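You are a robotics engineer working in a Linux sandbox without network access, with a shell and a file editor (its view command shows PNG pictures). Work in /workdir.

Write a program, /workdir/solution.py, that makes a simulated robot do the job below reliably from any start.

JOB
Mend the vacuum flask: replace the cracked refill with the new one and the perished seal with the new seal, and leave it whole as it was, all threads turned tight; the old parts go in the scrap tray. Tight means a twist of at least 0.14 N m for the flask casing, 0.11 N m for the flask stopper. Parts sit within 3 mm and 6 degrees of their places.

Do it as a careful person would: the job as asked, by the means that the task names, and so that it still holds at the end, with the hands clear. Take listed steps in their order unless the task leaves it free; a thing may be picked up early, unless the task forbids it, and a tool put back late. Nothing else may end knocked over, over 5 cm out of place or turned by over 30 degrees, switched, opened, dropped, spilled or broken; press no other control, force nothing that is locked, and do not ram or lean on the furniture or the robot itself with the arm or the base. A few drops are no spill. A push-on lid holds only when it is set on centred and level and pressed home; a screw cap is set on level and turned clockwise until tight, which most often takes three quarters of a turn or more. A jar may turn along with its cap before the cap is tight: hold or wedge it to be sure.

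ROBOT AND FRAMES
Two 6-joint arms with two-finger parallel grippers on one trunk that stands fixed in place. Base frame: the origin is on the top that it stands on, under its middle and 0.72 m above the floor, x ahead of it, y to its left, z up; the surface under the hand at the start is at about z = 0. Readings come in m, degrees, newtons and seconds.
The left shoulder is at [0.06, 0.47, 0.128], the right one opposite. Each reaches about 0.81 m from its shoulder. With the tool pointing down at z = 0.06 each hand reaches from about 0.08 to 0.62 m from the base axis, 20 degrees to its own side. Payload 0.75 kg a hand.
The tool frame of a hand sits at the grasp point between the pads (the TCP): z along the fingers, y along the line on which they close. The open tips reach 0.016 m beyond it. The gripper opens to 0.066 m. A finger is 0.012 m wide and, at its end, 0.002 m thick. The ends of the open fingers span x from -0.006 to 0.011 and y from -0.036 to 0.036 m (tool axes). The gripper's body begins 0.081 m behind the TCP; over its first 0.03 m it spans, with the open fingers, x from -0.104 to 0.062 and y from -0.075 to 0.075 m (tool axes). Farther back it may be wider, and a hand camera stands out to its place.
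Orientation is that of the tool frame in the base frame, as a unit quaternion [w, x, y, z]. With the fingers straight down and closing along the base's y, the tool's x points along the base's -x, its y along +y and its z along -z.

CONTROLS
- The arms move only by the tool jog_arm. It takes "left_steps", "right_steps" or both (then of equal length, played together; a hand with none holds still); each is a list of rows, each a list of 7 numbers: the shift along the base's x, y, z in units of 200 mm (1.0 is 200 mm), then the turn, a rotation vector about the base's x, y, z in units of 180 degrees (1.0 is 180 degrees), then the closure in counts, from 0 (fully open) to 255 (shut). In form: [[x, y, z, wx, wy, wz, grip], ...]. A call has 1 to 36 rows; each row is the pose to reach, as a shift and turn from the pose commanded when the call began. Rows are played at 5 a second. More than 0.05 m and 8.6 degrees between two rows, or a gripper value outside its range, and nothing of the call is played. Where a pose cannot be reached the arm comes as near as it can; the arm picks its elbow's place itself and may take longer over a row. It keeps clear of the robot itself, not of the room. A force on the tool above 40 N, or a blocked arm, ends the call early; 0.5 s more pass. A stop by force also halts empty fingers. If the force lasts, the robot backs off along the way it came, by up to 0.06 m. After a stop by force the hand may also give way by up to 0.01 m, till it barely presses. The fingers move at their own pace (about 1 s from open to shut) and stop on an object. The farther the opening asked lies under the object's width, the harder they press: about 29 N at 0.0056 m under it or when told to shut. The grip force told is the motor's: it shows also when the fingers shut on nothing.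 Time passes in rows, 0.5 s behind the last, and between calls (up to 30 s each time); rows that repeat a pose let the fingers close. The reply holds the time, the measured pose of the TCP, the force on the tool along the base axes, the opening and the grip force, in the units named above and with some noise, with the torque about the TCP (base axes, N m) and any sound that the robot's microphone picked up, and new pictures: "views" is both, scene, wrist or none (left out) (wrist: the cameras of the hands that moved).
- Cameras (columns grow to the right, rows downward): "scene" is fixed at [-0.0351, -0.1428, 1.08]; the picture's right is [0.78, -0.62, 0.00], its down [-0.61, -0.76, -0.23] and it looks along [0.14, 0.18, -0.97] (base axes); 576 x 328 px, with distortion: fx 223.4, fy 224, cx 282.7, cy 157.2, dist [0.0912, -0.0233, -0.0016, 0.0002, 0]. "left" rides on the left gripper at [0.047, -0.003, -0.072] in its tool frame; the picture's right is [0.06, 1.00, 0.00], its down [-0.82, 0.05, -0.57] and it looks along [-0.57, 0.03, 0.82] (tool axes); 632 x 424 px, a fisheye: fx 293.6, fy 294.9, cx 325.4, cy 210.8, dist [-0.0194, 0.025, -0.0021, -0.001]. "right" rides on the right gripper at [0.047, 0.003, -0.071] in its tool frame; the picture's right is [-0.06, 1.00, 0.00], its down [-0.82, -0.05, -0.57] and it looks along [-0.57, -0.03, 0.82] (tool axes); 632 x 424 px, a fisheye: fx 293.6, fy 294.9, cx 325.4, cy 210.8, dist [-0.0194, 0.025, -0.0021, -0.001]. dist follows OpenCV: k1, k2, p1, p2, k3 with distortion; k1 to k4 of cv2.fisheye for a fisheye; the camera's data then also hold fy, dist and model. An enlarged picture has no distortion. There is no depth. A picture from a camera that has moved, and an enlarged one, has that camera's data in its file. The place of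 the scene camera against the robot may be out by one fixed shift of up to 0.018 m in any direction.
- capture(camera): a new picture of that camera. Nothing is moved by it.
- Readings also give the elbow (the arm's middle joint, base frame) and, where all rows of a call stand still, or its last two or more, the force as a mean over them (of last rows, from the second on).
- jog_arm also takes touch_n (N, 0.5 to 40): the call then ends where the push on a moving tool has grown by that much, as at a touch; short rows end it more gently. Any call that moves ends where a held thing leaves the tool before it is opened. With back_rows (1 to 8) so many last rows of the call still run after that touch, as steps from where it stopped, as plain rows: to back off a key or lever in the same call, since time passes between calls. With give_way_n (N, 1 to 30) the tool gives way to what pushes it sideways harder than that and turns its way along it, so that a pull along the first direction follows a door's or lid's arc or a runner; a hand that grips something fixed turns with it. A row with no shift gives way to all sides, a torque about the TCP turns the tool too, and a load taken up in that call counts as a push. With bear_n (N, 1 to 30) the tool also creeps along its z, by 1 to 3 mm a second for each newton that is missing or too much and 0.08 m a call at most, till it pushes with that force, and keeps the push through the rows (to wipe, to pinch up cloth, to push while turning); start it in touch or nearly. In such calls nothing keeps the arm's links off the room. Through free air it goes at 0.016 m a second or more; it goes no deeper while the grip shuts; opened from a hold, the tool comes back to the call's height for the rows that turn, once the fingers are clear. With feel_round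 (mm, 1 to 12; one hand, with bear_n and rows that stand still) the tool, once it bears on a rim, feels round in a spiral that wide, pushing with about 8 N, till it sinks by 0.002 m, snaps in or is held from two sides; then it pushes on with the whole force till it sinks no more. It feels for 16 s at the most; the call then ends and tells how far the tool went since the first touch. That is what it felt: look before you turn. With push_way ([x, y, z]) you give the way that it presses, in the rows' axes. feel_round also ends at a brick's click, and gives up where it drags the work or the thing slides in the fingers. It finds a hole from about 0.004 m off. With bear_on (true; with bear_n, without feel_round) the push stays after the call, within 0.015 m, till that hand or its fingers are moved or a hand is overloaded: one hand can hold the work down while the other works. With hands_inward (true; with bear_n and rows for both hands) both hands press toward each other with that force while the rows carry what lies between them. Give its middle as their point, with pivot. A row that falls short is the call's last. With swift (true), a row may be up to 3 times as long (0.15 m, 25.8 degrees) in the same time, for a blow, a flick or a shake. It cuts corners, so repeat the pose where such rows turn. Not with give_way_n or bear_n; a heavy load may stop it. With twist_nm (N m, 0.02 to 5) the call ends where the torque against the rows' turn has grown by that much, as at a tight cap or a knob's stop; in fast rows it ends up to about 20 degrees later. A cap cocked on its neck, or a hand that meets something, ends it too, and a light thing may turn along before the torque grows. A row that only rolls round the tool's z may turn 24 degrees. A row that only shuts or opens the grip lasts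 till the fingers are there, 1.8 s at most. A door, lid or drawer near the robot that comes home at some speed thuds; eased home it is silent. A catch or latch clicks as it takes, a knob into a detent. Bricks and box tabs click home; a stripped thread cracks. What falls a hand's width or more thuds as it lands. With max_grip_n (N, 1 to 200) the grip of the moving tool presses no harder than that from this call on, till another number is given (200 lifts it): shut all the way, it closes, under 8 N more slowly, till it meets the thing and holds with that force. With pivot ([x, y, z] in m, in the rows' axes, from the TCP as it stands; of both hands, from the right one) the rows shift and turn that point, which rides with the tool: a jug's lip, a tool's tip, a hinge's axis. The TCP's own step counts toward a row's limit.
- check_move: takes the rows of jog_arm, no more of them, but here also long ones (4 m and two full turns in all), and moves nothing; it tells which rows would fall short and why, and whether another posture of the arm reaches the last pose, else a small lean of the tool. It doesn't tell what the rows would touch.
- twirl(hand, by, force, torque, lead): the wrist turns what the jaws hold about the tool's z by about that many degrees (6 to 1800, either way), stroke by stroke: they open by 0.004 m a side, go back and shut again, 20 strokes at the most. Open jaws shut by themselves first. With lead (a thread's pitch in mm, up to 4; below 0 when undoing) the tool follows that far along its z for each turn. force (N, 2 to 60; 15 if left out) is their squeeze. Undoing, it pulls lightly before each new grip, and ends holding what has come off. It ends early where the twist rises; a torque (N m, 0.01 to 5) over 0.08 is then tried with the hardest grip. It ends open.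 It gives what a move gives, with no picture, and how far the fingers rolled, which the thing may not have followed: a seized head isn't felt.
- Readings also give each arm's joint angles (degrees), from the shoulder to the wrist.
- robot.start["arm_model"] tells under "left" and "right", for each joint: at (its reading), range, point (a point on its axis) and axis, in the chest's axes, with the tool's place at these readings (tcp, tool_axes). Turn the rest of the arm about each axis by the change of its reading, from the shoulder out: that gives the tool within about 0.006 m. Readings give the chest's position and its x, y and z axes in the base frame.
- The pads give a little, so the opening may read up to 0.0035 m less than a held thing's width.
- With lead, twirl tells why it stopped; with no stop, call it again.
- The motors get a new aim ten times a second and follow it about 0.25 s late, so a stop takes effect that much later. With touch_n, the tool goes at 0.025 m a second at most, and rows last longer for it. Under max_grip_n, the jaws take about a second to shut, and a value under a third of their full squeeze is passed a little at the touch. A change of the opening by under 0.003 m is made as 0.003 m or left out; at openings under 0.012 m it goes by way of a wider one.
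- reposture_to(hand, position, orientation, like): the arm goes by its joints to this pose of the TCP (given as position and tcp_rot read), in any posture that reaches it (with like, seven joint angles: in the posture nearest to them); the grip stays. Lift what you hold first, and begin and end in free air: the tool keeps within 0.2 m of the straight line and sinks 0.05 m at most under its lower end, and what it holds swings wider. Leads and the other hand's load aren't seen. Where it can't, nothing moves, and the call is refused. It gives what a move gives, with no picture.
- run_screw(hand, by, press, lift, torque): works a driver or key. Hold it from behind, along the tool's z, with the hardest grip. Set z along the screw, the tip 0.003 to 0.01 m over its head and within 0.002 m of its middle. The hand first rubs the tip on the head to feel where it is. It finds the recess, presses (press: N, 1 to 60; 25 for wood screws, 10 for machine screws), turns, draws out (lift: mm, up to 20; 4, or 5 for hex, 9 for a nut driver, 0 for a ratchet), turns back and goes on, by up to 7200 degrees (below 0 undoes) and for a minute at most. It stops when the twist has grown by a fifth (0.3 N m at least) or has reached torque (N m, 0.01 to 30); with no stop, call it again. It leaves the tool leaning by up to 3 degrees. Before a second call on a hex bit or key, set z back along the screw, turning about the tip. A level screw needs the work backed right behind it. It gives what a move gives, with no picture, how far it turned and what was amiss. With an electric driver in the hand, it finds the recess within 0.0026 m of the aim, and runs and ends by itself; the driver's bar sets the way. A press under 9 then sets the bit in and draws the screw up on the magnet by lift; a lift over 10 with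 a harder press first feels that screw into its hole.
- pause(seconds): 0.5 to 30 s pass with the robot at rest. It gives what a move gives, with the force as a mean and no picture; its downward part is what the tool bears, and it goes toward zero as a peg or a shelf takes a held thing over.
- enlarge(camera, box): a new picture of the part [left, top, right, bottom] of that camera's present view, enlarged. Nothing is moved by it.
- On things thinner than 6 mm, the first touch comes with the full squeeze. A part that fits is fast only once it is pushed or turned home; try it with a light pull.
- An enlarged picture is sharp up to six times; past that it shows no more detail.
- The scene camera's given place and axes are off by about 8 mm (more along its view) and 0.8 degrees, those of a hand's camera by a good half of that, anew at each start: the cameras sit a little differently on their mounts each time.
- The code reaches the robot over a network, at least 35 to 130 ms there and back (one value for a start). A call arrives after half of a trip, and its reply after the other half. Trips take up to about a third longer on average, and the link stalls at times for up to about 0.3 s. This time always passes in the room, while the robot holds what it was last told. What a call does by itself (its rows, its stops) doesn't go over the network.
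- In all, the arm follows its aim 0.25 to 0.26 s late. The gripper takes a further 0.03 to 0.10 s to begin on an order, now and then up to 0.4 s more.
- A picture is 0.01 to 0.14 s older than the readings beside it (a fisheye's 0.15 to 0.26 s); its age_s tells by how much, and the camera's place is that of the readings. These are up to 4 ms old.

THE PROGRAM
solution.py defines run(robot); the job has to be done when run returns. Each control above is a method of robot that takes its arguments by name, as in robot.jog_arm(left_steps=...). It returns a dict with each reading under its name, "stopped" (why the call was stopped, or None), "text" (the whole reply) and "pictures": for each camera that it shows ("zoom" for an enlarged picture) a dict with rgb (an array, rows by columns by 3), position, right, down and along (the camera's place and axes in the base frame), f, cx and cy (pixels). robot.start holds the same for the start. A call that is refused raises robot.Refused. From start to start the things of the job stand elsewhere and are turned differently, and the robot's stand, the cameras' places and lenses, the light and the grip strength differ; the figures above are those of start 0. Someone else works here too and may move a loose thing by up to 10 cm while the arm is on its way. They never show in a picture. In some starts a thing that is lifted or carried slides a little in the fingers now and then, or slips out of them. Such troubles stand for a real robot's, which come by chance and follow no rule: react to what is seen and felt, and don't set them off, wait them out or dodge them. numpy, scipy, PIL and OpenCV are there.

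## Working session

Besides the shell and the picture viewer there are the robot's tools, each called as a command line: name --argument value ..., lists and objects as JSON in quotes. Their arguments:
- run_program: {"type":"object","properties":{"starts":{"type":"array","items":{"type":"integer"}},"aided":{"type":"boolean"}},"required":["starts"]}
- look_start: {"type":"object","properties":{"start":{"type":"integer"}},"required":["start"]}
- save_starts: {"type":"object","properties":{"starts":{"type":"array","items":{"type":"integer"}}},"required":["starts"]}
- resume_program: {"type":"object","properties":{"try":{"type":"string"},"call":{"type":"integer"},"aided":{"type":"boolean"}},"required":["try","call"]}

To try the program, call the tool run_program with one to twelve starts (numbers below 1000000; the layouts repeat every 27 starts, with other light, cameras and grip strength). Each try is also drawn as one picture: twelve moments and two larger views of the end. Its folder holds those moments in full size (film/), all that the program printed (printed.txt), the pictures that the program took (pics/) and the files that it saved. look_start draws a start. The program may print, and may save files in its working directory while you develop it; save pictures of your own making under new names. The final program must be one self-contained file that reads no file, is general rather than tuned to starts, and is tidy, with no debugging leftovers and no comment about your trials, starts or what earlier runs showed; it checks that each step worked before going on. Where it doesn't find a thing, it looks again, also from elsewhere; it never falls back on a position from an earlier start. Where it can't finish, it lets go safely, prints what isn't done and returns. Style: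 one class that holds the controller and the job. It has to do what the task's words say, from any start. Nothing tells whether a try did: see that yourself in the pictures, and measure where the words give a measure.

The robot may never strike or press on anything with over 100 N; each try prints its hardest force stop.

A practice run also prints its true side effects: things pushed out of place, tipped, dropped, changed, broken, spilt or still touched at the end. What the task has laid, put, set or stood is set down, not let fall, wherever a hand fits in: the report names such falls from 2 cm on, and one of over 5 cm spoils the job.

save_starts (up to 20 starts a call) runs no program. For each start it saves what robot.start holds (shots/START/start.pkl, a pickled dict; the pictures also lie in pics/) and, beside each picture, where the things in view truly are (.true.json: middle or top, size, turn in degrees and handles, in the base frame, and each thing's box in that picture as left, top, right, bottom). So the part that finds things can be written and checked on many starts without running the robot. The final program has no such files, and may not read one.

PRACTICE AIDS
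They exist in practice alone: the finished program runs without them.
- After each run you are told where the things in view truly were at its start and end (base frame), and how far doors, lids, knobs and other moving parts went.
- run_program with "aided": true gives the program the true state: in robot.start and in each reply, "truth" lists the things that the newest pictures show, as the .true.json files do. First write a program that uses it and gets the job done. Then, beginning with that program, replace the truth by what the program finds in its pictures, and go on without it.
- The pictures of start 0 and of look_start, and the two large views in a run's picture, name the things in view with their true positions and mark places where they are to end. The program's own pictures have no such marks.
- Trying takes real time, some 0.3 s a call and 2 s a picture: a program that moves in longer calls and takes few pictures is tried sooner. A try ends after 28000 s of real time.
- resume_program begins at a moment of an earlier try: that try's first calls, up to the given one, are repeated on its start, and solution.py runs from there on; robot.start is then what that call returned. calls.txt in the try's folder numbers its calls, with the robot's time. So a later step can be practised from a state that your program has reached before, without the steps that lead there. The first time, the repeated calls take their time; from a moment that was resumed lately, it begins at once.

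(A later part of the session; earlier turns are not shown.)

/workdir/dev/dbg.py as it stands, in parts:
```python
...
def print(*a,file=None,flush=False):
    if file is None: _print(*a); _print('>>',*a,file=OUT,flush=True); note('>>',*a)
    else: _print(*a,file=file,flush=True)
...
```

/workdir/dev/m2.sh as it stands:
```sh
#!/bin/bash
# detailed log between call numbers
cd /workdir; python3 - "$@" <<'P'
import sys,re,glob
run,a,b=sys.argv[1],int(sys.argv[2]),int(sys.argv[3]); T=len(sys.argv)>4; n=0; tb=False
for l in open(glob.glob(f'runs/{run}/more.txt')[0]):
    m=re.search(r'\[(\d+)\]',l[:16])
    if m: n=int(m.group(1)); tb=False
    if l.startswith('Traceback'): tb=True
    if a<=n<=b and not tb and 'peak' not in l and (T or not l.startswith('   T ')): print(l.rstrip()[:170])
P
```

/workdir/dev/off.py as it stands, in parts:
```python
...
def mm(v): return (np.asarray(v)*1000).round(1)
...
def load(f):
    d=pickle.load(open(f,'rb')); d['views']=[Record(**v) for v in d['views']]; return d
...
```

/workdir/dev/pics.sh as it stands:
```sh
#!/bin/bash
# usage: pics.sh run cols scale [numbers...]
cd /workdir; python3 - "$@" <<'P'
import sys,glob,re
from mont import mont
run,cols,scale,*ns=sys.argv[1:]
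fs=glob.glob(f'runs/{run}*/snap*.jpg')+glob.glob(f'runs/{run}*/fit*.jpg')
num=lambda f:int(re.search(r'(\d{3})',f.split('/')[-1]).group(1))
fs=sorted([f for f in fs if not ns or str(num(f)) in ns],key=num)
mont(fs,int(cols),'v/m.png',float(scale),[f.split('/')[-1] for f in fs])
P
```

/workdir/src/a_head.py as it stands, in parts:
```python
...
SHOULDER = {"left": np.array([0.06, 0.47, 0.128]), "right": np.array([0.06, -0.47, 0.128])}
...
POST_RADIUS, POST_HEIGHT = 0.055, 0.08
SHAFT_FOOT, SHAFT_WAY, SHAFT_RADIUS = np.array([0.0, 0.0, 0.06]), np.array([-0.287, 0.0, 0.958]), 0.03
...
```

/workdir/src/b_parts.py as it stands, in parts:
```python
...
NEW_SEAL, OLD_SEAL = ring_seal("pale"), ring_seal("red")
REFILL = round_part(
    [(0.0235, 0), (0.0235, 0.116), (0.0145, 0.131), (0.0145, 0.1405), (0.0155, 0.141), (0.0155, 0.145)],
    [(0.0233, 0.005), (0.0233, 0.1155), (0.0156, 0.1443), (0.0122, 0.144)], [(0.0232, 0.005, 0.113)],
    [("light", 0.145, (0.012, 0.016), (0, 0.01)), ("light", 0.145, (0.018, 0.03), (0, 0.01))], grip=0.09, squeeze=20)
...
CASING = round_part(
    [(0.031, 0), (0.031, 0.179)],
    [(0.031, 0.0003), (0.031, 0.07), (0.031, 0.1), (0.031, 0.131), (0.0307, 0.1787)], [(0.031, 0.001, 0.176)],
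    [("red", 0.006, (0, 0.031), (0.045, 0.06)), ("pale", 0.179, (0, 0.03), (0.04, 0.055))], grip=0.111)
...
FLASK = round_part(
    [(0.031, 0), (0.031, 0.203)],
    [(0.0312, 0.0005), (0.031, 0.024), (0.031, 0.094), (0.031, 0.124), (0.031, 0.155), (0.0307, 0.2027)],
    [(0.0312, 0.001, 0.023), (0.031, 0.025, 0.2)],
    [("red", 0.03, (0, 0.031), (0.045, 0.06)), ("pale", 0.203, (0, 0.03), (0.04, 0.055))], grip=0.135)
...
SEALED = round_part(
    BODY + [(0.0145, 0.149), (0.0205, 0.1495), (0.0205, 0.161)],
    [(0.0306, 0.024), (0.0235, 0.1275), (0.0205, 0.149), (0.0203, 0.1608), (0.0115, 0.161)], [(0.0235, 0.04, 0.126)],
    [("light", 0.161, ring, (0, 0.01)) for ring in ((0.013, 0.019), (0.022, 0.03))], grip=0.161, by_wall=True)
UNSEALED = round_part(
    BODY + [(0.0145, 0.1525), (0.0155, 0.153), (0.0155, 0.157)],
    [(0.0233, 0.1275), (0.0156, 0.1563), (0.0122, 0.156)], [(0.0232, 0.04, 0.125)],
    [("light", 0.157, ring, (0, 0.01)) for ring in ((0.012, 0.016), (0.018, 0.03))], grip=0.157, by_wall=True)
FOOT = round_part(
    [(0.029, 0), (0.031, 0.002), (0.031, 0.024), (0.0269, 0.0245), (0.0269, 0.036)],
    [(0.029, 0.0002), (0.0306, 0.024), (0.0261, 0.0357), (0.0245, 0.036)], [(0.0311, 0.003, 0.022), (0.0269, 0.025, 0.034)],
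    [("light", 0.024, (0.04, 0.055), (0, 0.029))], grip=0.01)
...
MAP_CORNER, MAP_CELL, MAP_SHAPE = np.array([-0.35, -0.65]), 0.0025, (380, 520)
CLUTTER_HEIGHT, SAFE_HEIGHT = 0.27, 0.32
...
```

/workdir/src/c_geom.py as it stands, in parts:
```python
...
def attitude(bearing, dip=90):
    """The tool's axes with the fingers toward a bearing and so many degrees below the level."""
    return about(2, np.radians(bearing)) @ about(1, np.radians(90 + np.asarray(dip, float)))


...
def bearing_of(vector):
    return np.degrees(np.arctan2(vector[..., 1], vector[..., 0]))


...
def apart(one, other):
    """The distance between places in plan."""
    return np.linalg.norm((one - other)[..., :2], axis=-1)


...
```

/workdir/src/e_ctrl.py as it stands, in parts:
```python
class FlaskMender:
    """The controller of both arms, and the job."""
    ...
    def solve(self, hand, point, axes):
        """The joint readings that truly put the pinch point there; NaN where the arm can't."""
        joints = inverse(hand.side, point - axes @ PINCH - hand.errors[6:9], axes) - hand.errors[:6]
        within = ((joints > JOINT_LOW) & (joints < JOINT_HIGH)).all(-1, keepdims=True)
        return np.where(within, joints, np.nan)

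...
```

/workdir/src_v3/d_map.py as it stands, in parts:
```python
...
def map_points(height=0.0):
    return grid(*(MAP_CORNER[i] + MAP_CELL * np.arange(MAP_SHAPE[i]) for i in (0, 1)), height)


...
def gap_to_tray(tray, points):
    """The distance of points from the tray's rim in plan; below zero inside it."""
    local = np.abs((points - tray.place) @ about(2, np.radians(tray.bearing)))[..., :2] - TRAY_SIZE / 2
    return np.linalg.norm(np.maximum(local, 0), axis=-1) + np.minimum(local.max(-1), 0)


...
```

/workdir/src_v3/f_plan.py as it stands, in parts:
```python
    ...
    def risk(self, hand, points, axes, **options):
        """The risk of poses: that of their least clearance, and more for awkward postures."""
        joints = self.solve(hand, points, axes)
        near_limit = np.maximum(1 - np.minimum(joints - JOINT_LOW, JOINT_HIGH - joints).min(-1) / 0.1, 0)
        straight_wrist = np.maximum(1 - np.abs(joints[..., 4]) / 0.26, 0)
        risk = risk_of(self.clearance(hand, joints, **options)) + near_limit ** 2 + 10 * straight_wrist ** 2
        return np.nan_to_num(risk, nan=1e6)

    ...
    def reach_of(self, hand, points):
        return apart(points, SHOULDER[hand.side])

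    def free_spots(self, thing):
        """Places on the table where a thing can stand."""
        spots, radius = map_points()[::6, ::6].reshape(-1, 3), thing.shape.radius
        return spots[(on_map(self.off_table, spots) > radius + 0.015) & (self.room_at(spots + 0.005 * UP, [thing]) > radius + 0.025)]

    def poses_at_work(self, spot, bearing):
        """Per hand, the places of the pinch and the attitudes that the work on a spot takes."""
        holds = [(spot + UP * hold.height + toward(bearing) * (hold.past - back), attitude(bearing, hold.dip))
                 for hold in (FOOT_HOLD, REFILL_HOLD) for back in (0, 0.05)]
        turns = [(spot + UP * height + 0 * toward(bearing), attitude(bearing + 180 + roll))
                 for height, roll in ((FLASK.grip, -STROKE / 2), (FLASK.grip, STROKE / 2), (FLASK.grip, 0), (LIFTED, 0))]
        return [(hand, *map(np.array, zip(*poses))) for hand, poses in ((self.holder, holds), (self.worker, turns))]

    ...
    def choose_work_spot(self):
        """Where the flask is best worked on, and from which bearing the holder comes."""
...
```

View /workdir/v/m.png

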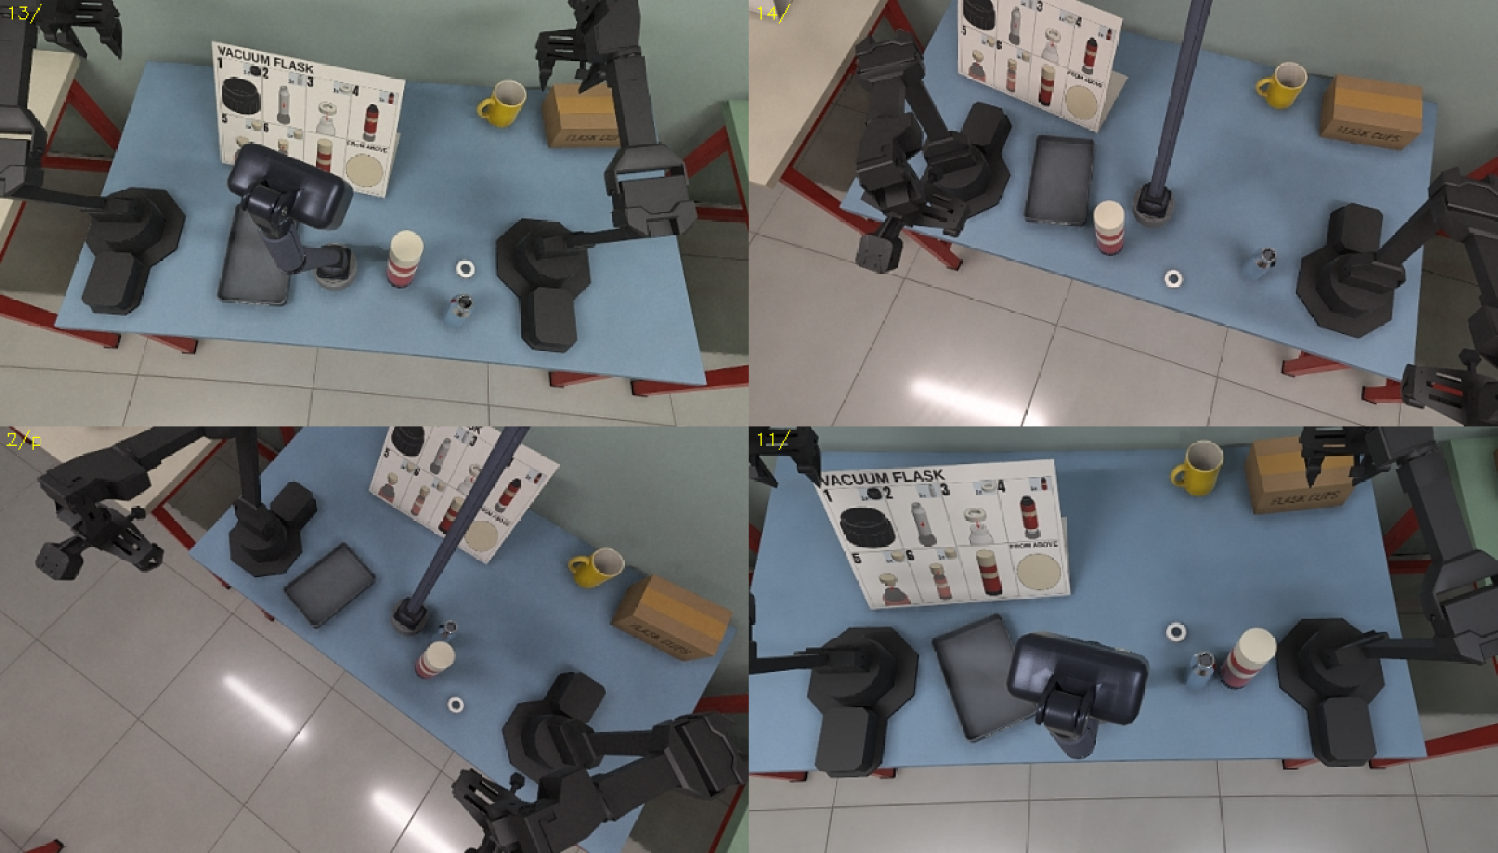

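```bash
cd /workdir/dev; cat off.py | head -30; cat st.py | head -30; cat > ws.py <<'P'
from off import *
import glob,sys
def state(run,name='look_around'):
    d=pickle.load(open(glob.glob(f'/workdir/runs/{run}/state_{name}.pkl')[0],'rb'))
    s=FlaskMender.__new__(FlaskMender); vars(s).update(d)
    SH=dict(FLASK=FLASK,CASING=CASING,REFILL=REFILL,NEW_SEAL=NEW_SEAL,OLD_SEAL=OLD_SEAL,SEALED=SEALED,UNSEALED=UNSEALED,FOOT=FOOT)
    for h in s.hands:
        h.errors=s.belief[h.slots[0]:h.slots[-1]+1]
        if h.load: h.load.shape=SH[h.load.shape.key]
    for t in s.things: t.place=s.belief[t.slots[0]:t.slots[-1]+1]; t.shape=SH[t.shape.key]
    s.q={h.side:s.solve(h,np.array([0.22,0.4*(1 if h.side=='left' else -1),SAFE_HEIGHT]),attitude(-90*(1 if h.side=='left' else -1))) for h in s.hands}
    s.joints=lambda h:s.q[h.side]
    return s
def draw(s,marks=()):
    im=np.zeros(MAP_SHAPE+(3,),np.uint8); im[s.off_table>0]=(90,60,40); im[s.bare]=(200,150,100); im[s.clutter==0]=(0,0,200)
    pts=map_points(); im[np.abs(gap_to_tray(s.tray,pts))<0.003]=0; im[apart(pts,SHAFT_FOOT)<POST_RADIUS]=60
    for sh in SHOULDER.values(): im[apart(pts,sh)<0.105]=60
    for t in s.things:
        if t.standing: im[apart(pts,t.place)<t.shape.radius]=255
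    for m in marks: im[np.abs(apart(pts,m)-0.03)<0.002]=(0,255,0)
    return im[::-1,::-1].copy()
if __name__=='__main__':
    ims=[]
    for run in sys.argv[1:]:
        s=state(run); w=s.choose_work_spot(); print(run,mm(w.spot),w.bearing.round(),round(w.risk,2)); ims.append(draw(s,[w.spot]))
        spots=s.free_spots(s.flask); spots=spots[(spots[:,0]>0.08)&(s.reach_of(s.worker, spots) < 0.55) & (s.reach_of(s.holder, spots) < 0.8)]
        offsets=np.arange(-52.5,53,7.5); bearings=bearing_of(spots - SHOULDER[s.holder.side])[:, None] + offsets
        rs=[s.risk(*pose,ignore=s.things,others=[]) for pose in s.poses_at_work(spots[:,None],bearings)]
        tot=rs[0].max(0)+rs[1].max(0)
        for k in np.argsort(tot.min(1))[:4]:
            j=tot[k].argmin(); print('  ',mm(spots[k]),offsets[j],rs[0][:,k,j].round(1),rs[1][:,k,j].round(1))
    cv2.imwrite('/workdir/v/m.png',np.hstack(ims))
P
python3 ws.py 044_start13 044_start14 044_start2
```

```text
import sys,glob,pickle
sys.path.insert(0,'/workdir')
src=''.join(open(f).read() for f in sorted(glob.glob('/workdir/src/*.py')))
exec(compile(src,'src','exec'))
from mont import mont
np.set_printoptions(precision=4, suppress=True, linewidth=200)
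def mm(v): return (np.asarray(v)*1000).round(1)
SURV=sorted(glob.glob('/workdir/runs/02[01]_start*/survey.pkl'))
def load(f):
    d=pickle.load(open(f,'rb')); d['views']=[Record(**v) for v in d['views']]; return d
def bgr(a): return cv2.cvtColor(a,cv2.COLOR_RGB2BGR).copy()
from off import *
def state(path,call=None):
    d=pickle.load(open(path,'rb')); s=FlaskMender.__new__(FlaskMender); vars(s).update(d)
    for h in s.hands: h.errors=s.belief[h.slots[0]:h.slots[-1]+1]
    for t in s.things: t.place=s.belief[t.slots[0]:t.slots[-1]+1]
    import os
    s.reading={}
    for n,c,kw,r in pickle.load(open(os.path.dirname(path)+'/log.pkl','rb'))['log']:
        if n<=s.n: s.reading.update(r)
    for k in('debug_fit','debug_surprise','debug_peak','debug_load'): setattr(s,k,lambda *a:None)
    return s
044_start13 [-125. -170.    0.] -76.0 0.56
   [ 100. -275.    0.] -15.0 [0.4 0.9 0.7 0.4] [0. 0. 0. 0.]
   [ 115. -275.    0.] -7.5 [0.5 1.2 0.  1.2] [0. 0. 0. 0.]
   [  85. -230.    0.] -7.5 [1.4 0.3 0.  0.6] [0. 0. 0. 0.]
   [ 145. -275.    0.] 7.5 [0.3 1.4 0.  1.5] [0. 0. 0. 0.]
044_start14 [-170.  175.    0.] 95.0 0.45
   [ 85. 130.   0.] 52.5 [0. 0. 0. 0.] [0. 0. 0. 0.]
   [ 85. 145.   0.] 45.0 [0. 0. 0. 0.] [0. 0. 0. 0.]
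   [ 85. 160.   0.] 45.0 [0. 0. 0. 0.] [0. 0. 0. 0.]
   [ 85. 175.   0.] 37.5 [0. 0. 0. 0.] [0. 0. 0. 0.]
044_start2 [175.  40.   0.] 77.0 0.42
   [ 85. 130.   0.] 52.5 [0. 0. 0. 0.] [0. 0. 0. 0.]
   [ 85. 145.   0.] 45.0 [0. 0. 0. 0.] [0. 0. 0. 0.]
   [ 85. 160.   0.] 45.0 [0. 0. 0. 0.] [0. 0. 0. 0.]
   [100. 115.   0.] 45.0 [0. 0. 0. 0.] [0. 0. 0. 0.]
```

View /workdir/v/m.png

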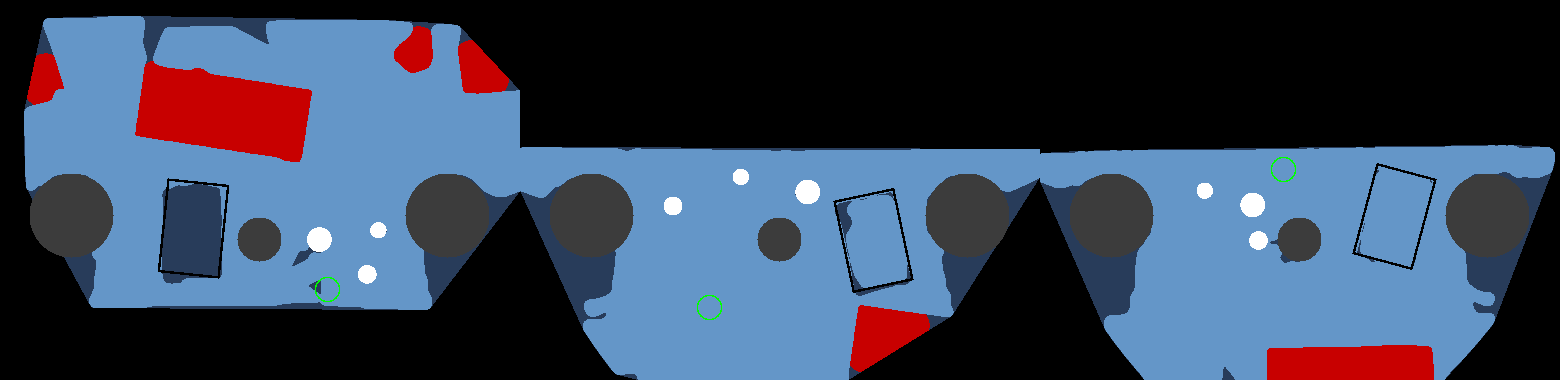

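```bash
cd /workdir; cat > dev/tt.py <<'P'
import pickle,glob,sys,numpy as np
run,a,b,*names=sys.argv[1:]
L=pickle.load(open(glob.glob(f'/workdir/runs/{run}/log.pkl')[0],'rb'))['log']; last=None
for n,c,kw,r in L:
    if int(a)<=n<=int(b):
        t={x['name']:x for x in r.get('truth') or []}
        now=[(k[:7],(np.array(t[k]['centre'])*1000).astype(int).tolist(),t[k]['tilt']) for k in t if any(q in k for q in names) and 'carton' not in k]
        sd=[k[:-6] for k in kw if k.endswith('_steps')]
        if sd and now!=last:
            s=sd[0]; print(n,s[0],len(kw[s+'_steps']),(np.array(r[s+'_position'])*1000).round().astype(int),r[s+'_opening'],r[s+'_ft_force'],*now); last=now
P
python3 dev/tt.py 044_start14 255 270 casing; echo; python3 dev/tt.py 044_start11 250 264 casing; echo;  python3 dev/tt.py 044_start2 384 440 "cracked" "perished" tray | awk 'NR<16 || NR>38'; dev/m2.sh 044_start2 330 440
```

```text
255 l 14 [-172  175  166] 0.0611 [1.3, 1.7, -4.0] ('flask c', [-169, 181, 113], 2)
258 l 5 [-171  174  177] 0.0611 [1.1, 1.5, -3.0] ('flask c', [-168, 181, 124], 2)
261 l 4 [-169  174  195] 0.0611 [0.1, 0.3, -3.1] ('flask c', [-168, 180, 142], 0)
262 l 4 [-169  174  216] 0.0608 [-0.7, -0.8, -3.2] ('flask c', [-168, 181, 124], 2)
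263 l 4 [-168  174  239] 0.0608 [-0.4, 0.5, -4.6] ('flask c', [-167, 181, 147], 2)
264 l 3 [-168  176  256] 0.0608 [0.7, 1.7, -5.8] ('flask c', [-167, 182, 164], 2)
265 l 3 [-168  177  278] 0.0608 [2.7, 4.5, -4.9] ('flask c', [-168, 183, 186], 2)
266 l 3 [-168  176  296] 0.0608 [3.1, 4.1, -4.6] ('flask c', [-168, 182, 205], 2)
267 l 3 [-166  176  316] 0.0608 [3.5, 4.6, -5.2] ('flask c', [-167, 181, 225], 2)
268 l 22 [-164  296  155] 0.0605 [2.6, 2.5, -2.4] ('flask c', [-205, 251, 130], 86)

250 l 1 [ 320 -135   24] 0.0609 [0.6, 0.9, 2.7] ('flask c', [330, -140, 121], 1)
251 l 1 [ 319 -136   24] 0.0609 [0.5, 0.9, 3.9] ('flask c', [330, -140, 122], 1)
253 r 3 [ 326 -137  177] 0.0609 [0.9, 0.1, -4.0] ('flask c', [330, -140, 132], 1)
254 r 4 [ 325 -137  202] 0.0609 [1.0, 0.8, -3.8] ('flask c', [330, -138, 158], 1)
255 r 3 [ 325 -138  218] 0.0609 [-0.3, 1.2, -3.5] ('flask c', [329, -139, 174], 1)
256 r 3 [ 324 -140  237] 0.0609 [0.3, 0.8, -4.1] ('flask c', [329, -141, 192], 1)
257 r 2 [ 323 -140  259] 0.0609 [-3.6, -4.5, -4.7] ('flask c', [328, -141, 215], 1)
258 r 2 [ 324 -140  272] 0.0609 [-4.3, -5.1, -4.8] ('flask c', [328, -140, 228], 1)
259 r 3 [ 322 -140  292] 0.001 [1.1, 1.7, 2.0] ('flask c', [328, -141, 109], 0)
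264 r 6 [ 313 -146  225] 0.0661 [4.8, 6.5, 17.5] ('flask c', [327, -143, 109], 1)

384 r 30 [  29 -270  132] 0.0095 [-0.1, 3.4, 1.6] ('cracked', [64, -217, 28], 90) ('perishe', [48, -269, 110], 3) ('scrap t', [54, -236, 15], 0)
387 r 4 [  30 -274   74] 0.0095 [1.0, 0.0, 1.4] ('cracked', [64, -217, 28], 90) ('perishe', [48, -273, 53], 1) ('scrap t', [54, -236, 15], 0)
388 r 1 [  30 -274   68] 0.0095 [0.3, 0.7, 1.4] ('cracked', [64, -217, 28], 90) ('perishe', [47, -272, 48], 1) ('scrap t', [54, -236, 15], 0)
389 r 1 [  29 -273   64] 0.0095 [0.3, 0.2, 2.4] ('cracked', [64, -217, 28], 90) ('perishe', [47, -271, 43], 1) ('scrap t', [54, -236, 15], 0)
390 r 1 [  29 -272   59] 0.0095 [-0.6, -0.7, 2.3] ('cracked', [64, -217, 28], 90) ('perishe', [46, -271, 38], 1) ('scrap t', [54, -236, 15], 0)
391 r 1 [  30 -273   54] 0.0095 [-0.1, 0.8, 2.2] ('cracked', [64, -217, 28], 90) ('perishe', [47, -271, 34], 1) ('scrap t', [54, -236, 15], 0)
392 r 1 [  30 -273   49] 0.0095 [0.2, -0.1, 2.5] ('cracked', [64, -217, 28], 90) ('perishe', [47, -272, 29], 1) ('scrap t', [54, -236, 15], 0)
393 r 1 [  30 -273   44] 0.0095 [-0.1, 0.3, 3.1] ('cracked', [64, -217, 28], 90) ('perishe', [47, -272, 24], 1) ('scrap t', [54, -236, 15], 0)
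394 r 1 [  30 -272   39] 0.0095 [-0.3, 0.4, 1.8] ('cracked', [64, -217, 28], 90) ('perishe', [46, -271, 19], 1) ('scrap t', [54, -236, 15], 0)
395 r 1 [  31 -273   34] 0.0095 [0.2, 0.0, 2.2] ('cracked', [64, -217, 28], 90) ('perishe', [48, -272, 14], 1) ('scrap t', [54, -236, 15], 0)
396 r 1 [  31 -273   30] 0.0095 [0.5, -4.4, 17.2] ('cracked', [64, -217, 28], 90) ('perishe', [47, -272, 10], 1) ('scrap t', [54, -236, 15], 0)
397 r 1 [  31 -270   30] 0.0095 [2.1, -11.4, 35.4] ('cracked', [63, -214, 28], 90) ('perishe', [47, -269, 10], 0) ('scrap t', [53, -233, 15], 0)
398 r 2 [  31 -270   30] 0.0095 [1.4, 1.6, 6.2] ('cracked', [63, -213, 28], 90) ('perishe', [46, -269, 10], 0) ('scrap t', [53, -232, 15], 0)
402 l 2 [218 395 336] 0.0656 [1.9, -0.6, 3.2] ('cracked', [63, -213, 28], 90) ('perishe', [46, -269, 10], 1) ('scrap t', [53, -232, 15], 0)
403 r 34 [  28 -274  110] 0.0095 [0.0, 0.6, 1.7] ('cracked', [66, -200, 28], 90) ('perishe', [46, -272, 89], 1) ('scrap t', [53, -232, 15], 0)
434 r 1 [  31 -266   30] 0.0095 [2.4, -8.7, 30.1] ('cracked', [65, -194, 28], 90) ('perishe', [47, -265, 10], 0) ('scrap t', [52, -227, 15], 0)
435 r 2 [  31 -267   30] 0.0095 [-1.4, 1.8, 0.5] ('cracked', [65, -195, 28], 90) ('perishe', [47, -266, 10], 1) ('scrap t', [52, -227, 15], 0)
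436 r 2 [  32 -268   31] 0.0224 [0.9, 0.7, -0.5] ('cracked', [65, -195, 28], 90) ('perishe', [47, -266, 10], 0) ('scrap t', [52, -228, 15], 0)
[331] pushed True off [ 1.  -0.3  3.8] r p=[  68.8 -216.1   21.2] z=[ 9.7 -2.4] F=[0.2, 1.5, -2.5] T=[0.17, 0.03, 0.04] o=0.0459 gf=17.3
== saved scrap_old_refill at call 336 t=444.4
   [339] load l sees OLD_SEAL 0.85 off [-0.  -0.1  0.2] tilt [-1.1  1.4] was [-1. -0.]
[351] pushed True off [-0.4 -0.3  6.5] l p=[128.8  90.5   6.8] z=[0.1 0.7] F=[0.4, -0.5, 4.0] T=[-0.06, -0.04, 0.03] o=0.0092 gf=32.8
   [360] fit r OLD_SEAL 0.95 off [ 1.1 -0.  -3. ] tilt [ 0.6 -0.8]
   [364] fit r OLD_SEAL 0.97 off [ 0.  -0.2 -0.3] tilt [ 0.3 -0.1]
[381] grip r p=[128.2  94.9   7.5] z=[0.1 0.2] F=[-0.1, -1.6, 0.4] T=[0.14, -0.02, 0.0] o=0.0095 gf=17.8
   [384] travel ended off [-3.  1. -5.  3.  7. -4.] at [ 92. -25. 133.   7.  75.  15.]
   [386] tray 0.14 moved [ 0.  -2.5  0. ] -12 err (array([ 6. , -1.5]), 1.0)
   !! [398] jog_arm ['stopped in row 1 (right hand): the force on the tool passed its limit at 40 N (the readings are from after the']
>> scrap_old_seal: stopped in row 1 (right hand): the force on the tool passed its limit at 40 N (the readings are from after the stop); the commanded pose is now the mea
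   [398] at play < nudge < push_down < push_down < lay_in_tray < scrap_old_seal
[398]  l p=[222.1 393.5 331.3] z=[-1.2 -1.6] F=[0.5, -0.1, 0.5] T=[-0.01, -0.02, 0.02] o=0.0656 gf=0.0
[398]  r p=[  35.4 -265.    13.4] z=[0.1 0.9] F=[1.4, 1.6, 6.2] T=[-0.04, 0.08, 0.01] o=0.0095 gf=18.2
   [402] route right gap -26 to [  36.  -270.5   91.6]
   ~~ [403] cracked refill moved [0.063, -0.213, 0.028] [0.066, -0.2, 0.028] tilt 90
   [405] tray 0.13 moved [0.  7.5 0. ] -12 err (array([7., 2.]), 1.0)
   !! [416] jog_arm ['stopped in row 1 (right hand): the force on the tool passed its limit at 40 N (the readings are from after the']
>> scrap_old_seal: stopped in row 1 (right hand): the force on the tool passed its limit at 40 N (the readings are from after the stop); the commanded pose is now the mea
   [416] at play < nudge < glide < push_down < push_down < lay_in_tray < scrap_old_seal
[416]  l p=[220.5 399.3 319.9] z=[-0.5  0. ] F=[0.4, -0.7, 2.4] T=[0.05, 0.11, -0.01] o=0.0656 gf=0.1
[416]  r p=[  35.2 -266.7   13.5] z=[-0.1  0.9] F=[1.2, 1.4, 4.9] T=[-0.07, 0.08, -0.02] o=0.0095 gf=17.8
   [420] route right gap -26 to [  36.  -263.    91.6]
   [423] tray 0.13 moved [0.  2.5 0. ] -12 err (array([8. , 1.5]), 1.0)
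[435] pushed True off [0.2 0.6 9.9] r p=[  36.2 -262.4   13.5] z=[0.1 0.2] F=[-1.4, 1.8, 0.5] T=[0.19, 0.05, -0.02] o=0.0095 gf=17.6
== saved scrap_old_seal at call 439 t=578.3
```

```bash
cd /workdir; dev/m2.sh 044_start15 470 590 | grep -v "^$"; python3 dev/tt.py 044_start15 496 590 "new seal" | cut -c1-120 | awk 'NR%1==0' | head -40; grep -h middle runs/044_start{17,2}/more.txt | awk 'NR%3==0'
```

```text
   [476] fit r UNSEALED 0.85 off [-0.1 -1.3 -1. ] tilt [-0.4  0. ]
== saved fit_new_refill at call 476 t=603.6
   [479] fit r UNSEALED 0.83 off [ 0.1  0.  -0.4] tilt [-0.2 -0. ]
   [482] fit r UNSEALED 0.88 off [ 0.3  0.3 -0.2] tilt [-0.1 -0.1]
   [485] fit r NEW_SEAL 0.92 off [-0.  -1.6 -1.6] tilt [-0.1  0.8]
   [489] fit r NEW_SEAL 0.93 off [ 0.3  0.3 -0.5] tilt [-0.   0.1]
[494] grip r p=[ -10.3 -288.7    6.8] z=[0.3 0.2] F=[-0.3, 1.8, 0.7] T=[-0.07, -0.04, -0.02] o=0.0096 gf=20.2
   [498] load r sees NEW_SEAL 0.77 off [-0.3 -1.3 -0. ] tilt [ 0.8 -0.3] was [ 0.7 -0.4]
[506] pushed True off [0.1 0.1 8. ] r p=[176.3 -66.5 164.1] z=[0.5 0.5] F=[0.0, 0.7, 2.8] T=[0.04, -0.17, -0.01] o=0.0092 gf=20.2
>> fit_new_seal: the new seal doesn't go onto the neck
   [506] at fit_new_seal
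[506]  l p=[194.2 -67.8  13. ] z=[ 11.7 -48.7] F=[-0.9, 0.6, 5.5] T=[-0.06, 0.08, -0.02] o=0.0608 gf=32.7
[506]  r p=[176.3 -66.5 164.1] z=[0.5 0.5] F=[0.0, 0.7, 2.8] T=[0.04, -0.17, -0.01] o=0.0092 gf=20.2
   [507] route right gap -6 to [176.3 -66.6 187.1]
   [510] load r sees NEW_SEAL 0.76 off [0.1 0.4 0.5] tilt [-0.4 -1.6] was [0.5 1. ]
[522] pushed True off [-0.9  1.   2.7] r p=[175.4 -65.8 158.6] z=[-0.5 -1.8] F=[-0.7, -1.2, 8.8] T=[0.2, -0.18, -0.05] o=0.0096 gf=21.0
[535] pushed True off [-0.6 -0.9 16.2] r p=[190.4 -64.9 171.4] z=[0.2 0.6] F=[0.0, -3.8, 1.9] T=[0.18, -0.1, -0.02] o=0.0292 gf=0.1
   [537] proud 10.2
[551] pushed True off [ 1.3 -2.2 15.9] r p=[192.3 -66.2 171.1] z=[0.2 0.4] F=[1.6, -2.3, 14.8] T=[0.11, -0.29, -0.04] o=0.0292 gf=0.4
   [553] proud 9.9
[562] pushed True off [ 1.5 -0.9 15.7] r p=[192.5 -64.9 170.9] z=[-0.1  0.1] F=[-0.8, -0.3, 14.9] T=[0.17, -0.36, 0.01] o=0.0288 gf=0.0
   [564] proud 9.7
>> fit_new_seal: the new seal doesn't go home
   [564] at fit_new_seal
[564]  l p=[194.2 -68.3  13.3] z=[ 11.6 -48.8] F=[0.1, -1.2, 4.1] T=[0.0, 0.16, -0.04] o=0.0608 gf=32.6
[564]  r p=[185.1 -63.9 171.2] z=[-0.6 -0.7] F=[-1.4, 2.7, 11.1] T=[-0.11, -0.27, 0.08] o=0.0652 gf=0.0
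[581] pushed True off [-0.2 -2.6 16.1] r p=[190.8 -66.6 171.3] z=[0.4 0.7] F=[-1.0, -4.0, 0.0] T=[0.18, -0.06, 0.01] o=0.0288 gf=1.1
   [583] proud 10.1
496 r 33 [171 -69 202] 0.0092 [0.8, 2.0, 2.5] ('new sea', [186, -65, 186], 1)
499 r 1 [174 -74 181] 0.0092 [1.8, 6.7, 1.9] ('new sea', [189, -69, 165], 0)
500 r 1 [174 -74 184] 0.0092 [2.2, 6.7, 2.0] ('new sea', [189, -69, 168], 0)
501 r 1 [173 -74 181] 0.0092 [2.6, 5.6, 0.9] ('new sea', [188, -70, 165], 0)
502 r 1 [172 -74 179] 0.0092 [0.5, 2.6, 1.8] ('new sea', [187, -70, 163], 0)
503 r 1 [174 -75 179] 0.0092 [-1.3, -2.7, 1.1] ('new sea', [188, -70, 163], 0)
504 r 1 [174 -74 178] 0.0092 [-0.3, -0.3, 4.5] ('new sea', [189, -69, 163], 1)
505 r 1 [174 -73 178] 0.0096 [-0.7, -0.9, 6.0] ('new sea', [189, -68, 162], 3)
506 r 2 [174 -74 178] 0.0092 [0.0, 0.7, 2.8] ('new sea', [189, -69, 162], 3)
508 r 19 [174 -72 194] 0.0092 [1.6, 6.5, 1.4] ('new sea', [189, -68, 179], 2)
511 r 1 [173 -75 189] 0.0092 [0.9, 0.7, 1.8] ('new sea', [188, -71, 173], 1)
512 r 1 [174 -75 183] 0.0092 [-1.7, -5.1, -2.0] ('new sea', [189, -71, 167], 0)
513 r 1 [174 -74 183] 0.0092 [-1.1, -3.5, -1.9] ('new sea', [188, -70, 168], 0)
514 r 1 [174 -71 182] 0.0092 [1.6, 2.2, 3.0] ('new sea', [188, -67, 167], 1)
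515 r 1 [173 -72 179] 0.0092 [1.1, 3.3, 4.6] ('new sea', [188, -69, 163], 0)
516 r 1 [174 -73 177] 0.0092 [2.2, 3.5, 6.8] ('new sea', [188, -69, 162], 2)
517 r 1 [173 -73 177] 0.0092 [-0.1, 3.8, 5.9] ('new sea', [188, -69, 162], 4)
518 r 1 [173 -73 175] 0.0096 [1.7, 3.6, 7.8] ('new sea', [188, -69, 161], 7)
519 r 1 [174 -74 173] 0.0096 [0.4, 2.1, 8.1] ('new sea', [189, -70, 160], 10)
520 r 1 [173 -72 172] 0.0096 [0.0, 2.4, 13.6] ('new sea', [188, -68, 160], 11)
522 r 1 [173 -72 172] 0.0096 [-0.7, -1.2, 8.8] ('new sea', [188, -69, 160], 11)
523 r 2 [170 -72 173] 0.022 [-2.7, -1.1, 10.9] ('new sea', [190, -67, 159], 16)
524 r 4 [175 -77 193] 0.0224 [-0.3, -2.4, -2.5] ('new sea', [186, -70, 159], 18)
528 r 2 [189 -71 185] 0.0288 [0.8, 5.6, 6.4] ('new sea', [188, -69, 159], 17)
529 r 1 [189 -70 185] 0.0288 [1.2, 2.0, 11.6] ('new sea', [189, -69, 159], 17)
531 r 1 [189 -71 185] 0.0288 [1.1, 4.1, 16.2] ('new sea', [189, -70, 159], 16)
532 r 1 [189 -70 185] 0.0288 [1.3, 2.8, 18.5] ('new sea', [189, -69, 159], 16)
533 r 1 [189 -70 185] 0.0288 [-0.1, 3.4, 18.8] ('new sea', [189, -69, 159], 15)
535 r 4 [188 -72 185] 0.0292 [0.0, -3.8, 1.9] ('new sea', [187, -71, 159], 15)
536 r 1 [188 -73 186] 0.0288 [-1.5, -5.3, -1.3] ('new sea', [188, -69, 159], 15)
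537 r 2 [188 -73 186] 0.066 [-1.5, -5.3, -2.2] ('new sea', [188, -70, 159], 15)
539 r 5 [191 -72 186] 0.0288 [-1.3, -5.9, 4.7] ('new sea', [188, -63, 160], 14)
541 r 1 [189 -71 185] 0.0288 [1.7, 0.2, 10.7] ('new sea', [186, -62, 160], 14)
542 r 1 [188 -72 186] 0.0288 [-0.3, -5.3, 7.9] ('new sea', [184, -63, 160], 15)
543 r 1 [188 -70 186] 0.0288 [3.0, 1.6, 13.2] ('new sea', [185, -62, 160], 14)
544 r 1 [188 -71 186] 0.0292 [2.4, 2.9, 12.6] ('new sea', [184, -63, 160], 15)
545 r 1 [188 -71 185] 0.0292 [2.1, 0.5, 17.4] ('new sea', [185, -62, 160], 14)
546 r 1 [189 -71 185] 0.0288 [1.9, -1.2, 18.4] ('new sea', [186, -63, 160], 14)
547 r 1 [189 -72 185] 0.0288 [3.1, -1.6, 23.7] ('new sea', [185, -64, 160], 14)
548 r 1 [190 -71 185] 0.0288 [4.3, 1.9, 26.3] ('new sea', [187, -63, 160], 13)
   [140] middle 0.94 off [ 0.4 -3.1] base z 25.2 tilt [-0.  -0.4] hand [ 0.7 -0.8  1.2]
   [167] middle 0.96 off [ 0.8 -3.4] base z 27.0 tilt [-0.  -0.3] hand [-0.1  0.3  0.2]
   [202] middle 0.97 off [ 1.8 -3.7] base z 28.9 tilt [ 0.1 -0.6] hand [ 1.  -0.3  3.3]
   [595] middle 0.93 off [0.7 1.5] base z 30.3 tilt [-0.  -0.2] hand [-0.7  1.   6.4]
   [619] middle 0.94 off [-0.6  2.8] base z 28.6 tilt [-0.  -0.1] hand [-1.9 -2.3 -0.8]
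   [640] middle 0.96 off [0.2 3. ] base z 26.9 tilt [ 0.  -0.2] hand [-3.  -2.3 -1. ]
   [662] middle 0.93 off [0.4 2.8] base z 25.0 tilt [-0.  -0.2] hand [-1.6 -0.5 -0. ]
   [130] middle 0.90 off [-0.   2.1] base z 24.8 tilt [-0.   0.3] hand [-2.7  1.   4. ]
   [157] middle 0.88 off [0.  1.6] base z 26.9 tilt [0. 0.] hand [-2.2  1.3  6.1]
   [186] middle 0.89 off [-0.7  1.6] base z 28.2 tilt [-0.  0.] hand [-1.6  1.6  1.1]
   [229] middle 0.91 off [-0.3 -2.9] base z 30.1 tilt [-0.  -0.4] hand [-1.4  3.6  4. ]
   [638] middle 0.93 off [-2.3 -1.3] base z 28.2 tilt [ 0.  -0.1] hand [ 1.4 -1.2  3.9]
   [663] middle 0.91 off [-1.6 -0.9] base z 27.0 tilt [0.2 0.7] hand [1.6 1.5 3. ]
   [684] middle 0.93 off [-0.9 -3.2] base z 25.0 tilt [0.1 0.1] hand [ 0.   0.1 -0.2]
```

```bash
cd /workdir; dev/m2.sh 044_start15 583 640 T | grep -v "casing\|cup\|cracked\|perish" | head -24; python3 dev/tt.py 044_start15 496 506 "new"; ls runs/044_start15/fit* | sed 's/.*fit//;s/.jpg//' | tr '\n' ' '; dev/pics.sh 044_start15 3 0.55 482 498 510 612 613 614 615 616 617 618 619 620 
```

```text
   [583] proud 10.1
[599] pushed True off [-2.2 -2.9  8.5] r p=[188.9 -66.9 163.7] z=[ 0.1 -0.1] F=[-1.3, -5.4, -2.1] T=[0.12, -0.08, -0.01] o=0.0288 gf=0.1
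   [601] proud 2.5
[620] pushed True off [1.  0.  7.2] r p=[192.  -64.  162.4] z=[0.3 0.9] F=[-1.1, -3.4, 7.8] T=[0.06, -0.11, 0.01] o=0.0288 gf=0.1
   [623] proud 1.2
   [626] fit r SEALED 0.84 off [1.  1.9 1. ] tilt [-0.5 -0.7]
== saved fit_new_seal at call 626 t=764.5
   T flask foot [0.19, -0.069, 0.018] yaw -63.0 tilt 0 [0.0, 0.036]
   T new refill [0.19, -0.068, 0.085] yaw -18.0 tilt 0 [0.012, 0.157]
   T new seal [0.19, -0.068, 0.155] yaw 175.0 tilt 0 [0.149, 0.161]
   [629] fit r CASING 0.90 off [-3.1 -0.9  0.6] tilt [ 0.4 -0. ]
   [634] fit r CASING 0.88 off [-0.1 -0.4  0.5] tilt [ 0.1 -0. ]
496 r 33 [171 -69 202] 0.0092 [0.8, 2.0, 2.5] ('new ref', [190, -68, 85], 0) ('new sea', [186, -65, 186], 1)
499 r 1 [174 -74 181] 0.0092 [1.8, 6.7, 1.9] ('new ref', [190, -68, 85], 0) ('new sea', [189, -69, 165], 0)
500 r 1 [174 -74 184] 0.0092 [2.2, 6.7, 2.0] ('new ref', [190, -68, 85], 0) ('new sea', [189, -69, 168], 0)
501 r 1 [173 -74 181] 0.0092 [2.6, 5.6, 0.9] ('new ref', [190, -68, 85], 0) ('new sea', [188, -70, 165], 0)
502 r 1 [172 -74 179] 0.0092 [0.5, 2.6, 1.8] ('new ref', [190, -68, 85], 0) ('new sea', [187, -70, 163], 0)
503 r 1 [174 -75 179] 0.0092 [-1.3, -2.7, 1.1] ('new ref', [190, -68, 85], 0) ('new sea', [188, -70, 163], 0)
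504 r 1 [174 -74 178] 0.0092 [-0.3, -0.3, 4.5] ('new ref', [190, -68, 85], 0) ('new sea', [189, -69, 163], 1)
505 r 1 [174 -73 178] 0.0096 [-0.7, -0.9, 6.0] ('new ref', [190, -67, 85], 1) ('new sea', [189, -68, 162], 3)
506 r 2 [174 -74 178] 0.0092 [0.0, 0.7, 2.8] ('new ref', [190, -68, 85], 0) ('new sea', [189, -69, 162], 3)
049 053 066 087 092 096 107 112 265 287 294 298 308 322 351 371 375 405 411 416 427 430 434 444 449 455 476 479 482 485 489 498 510 626 629 634 648 666 672 776 796 
```

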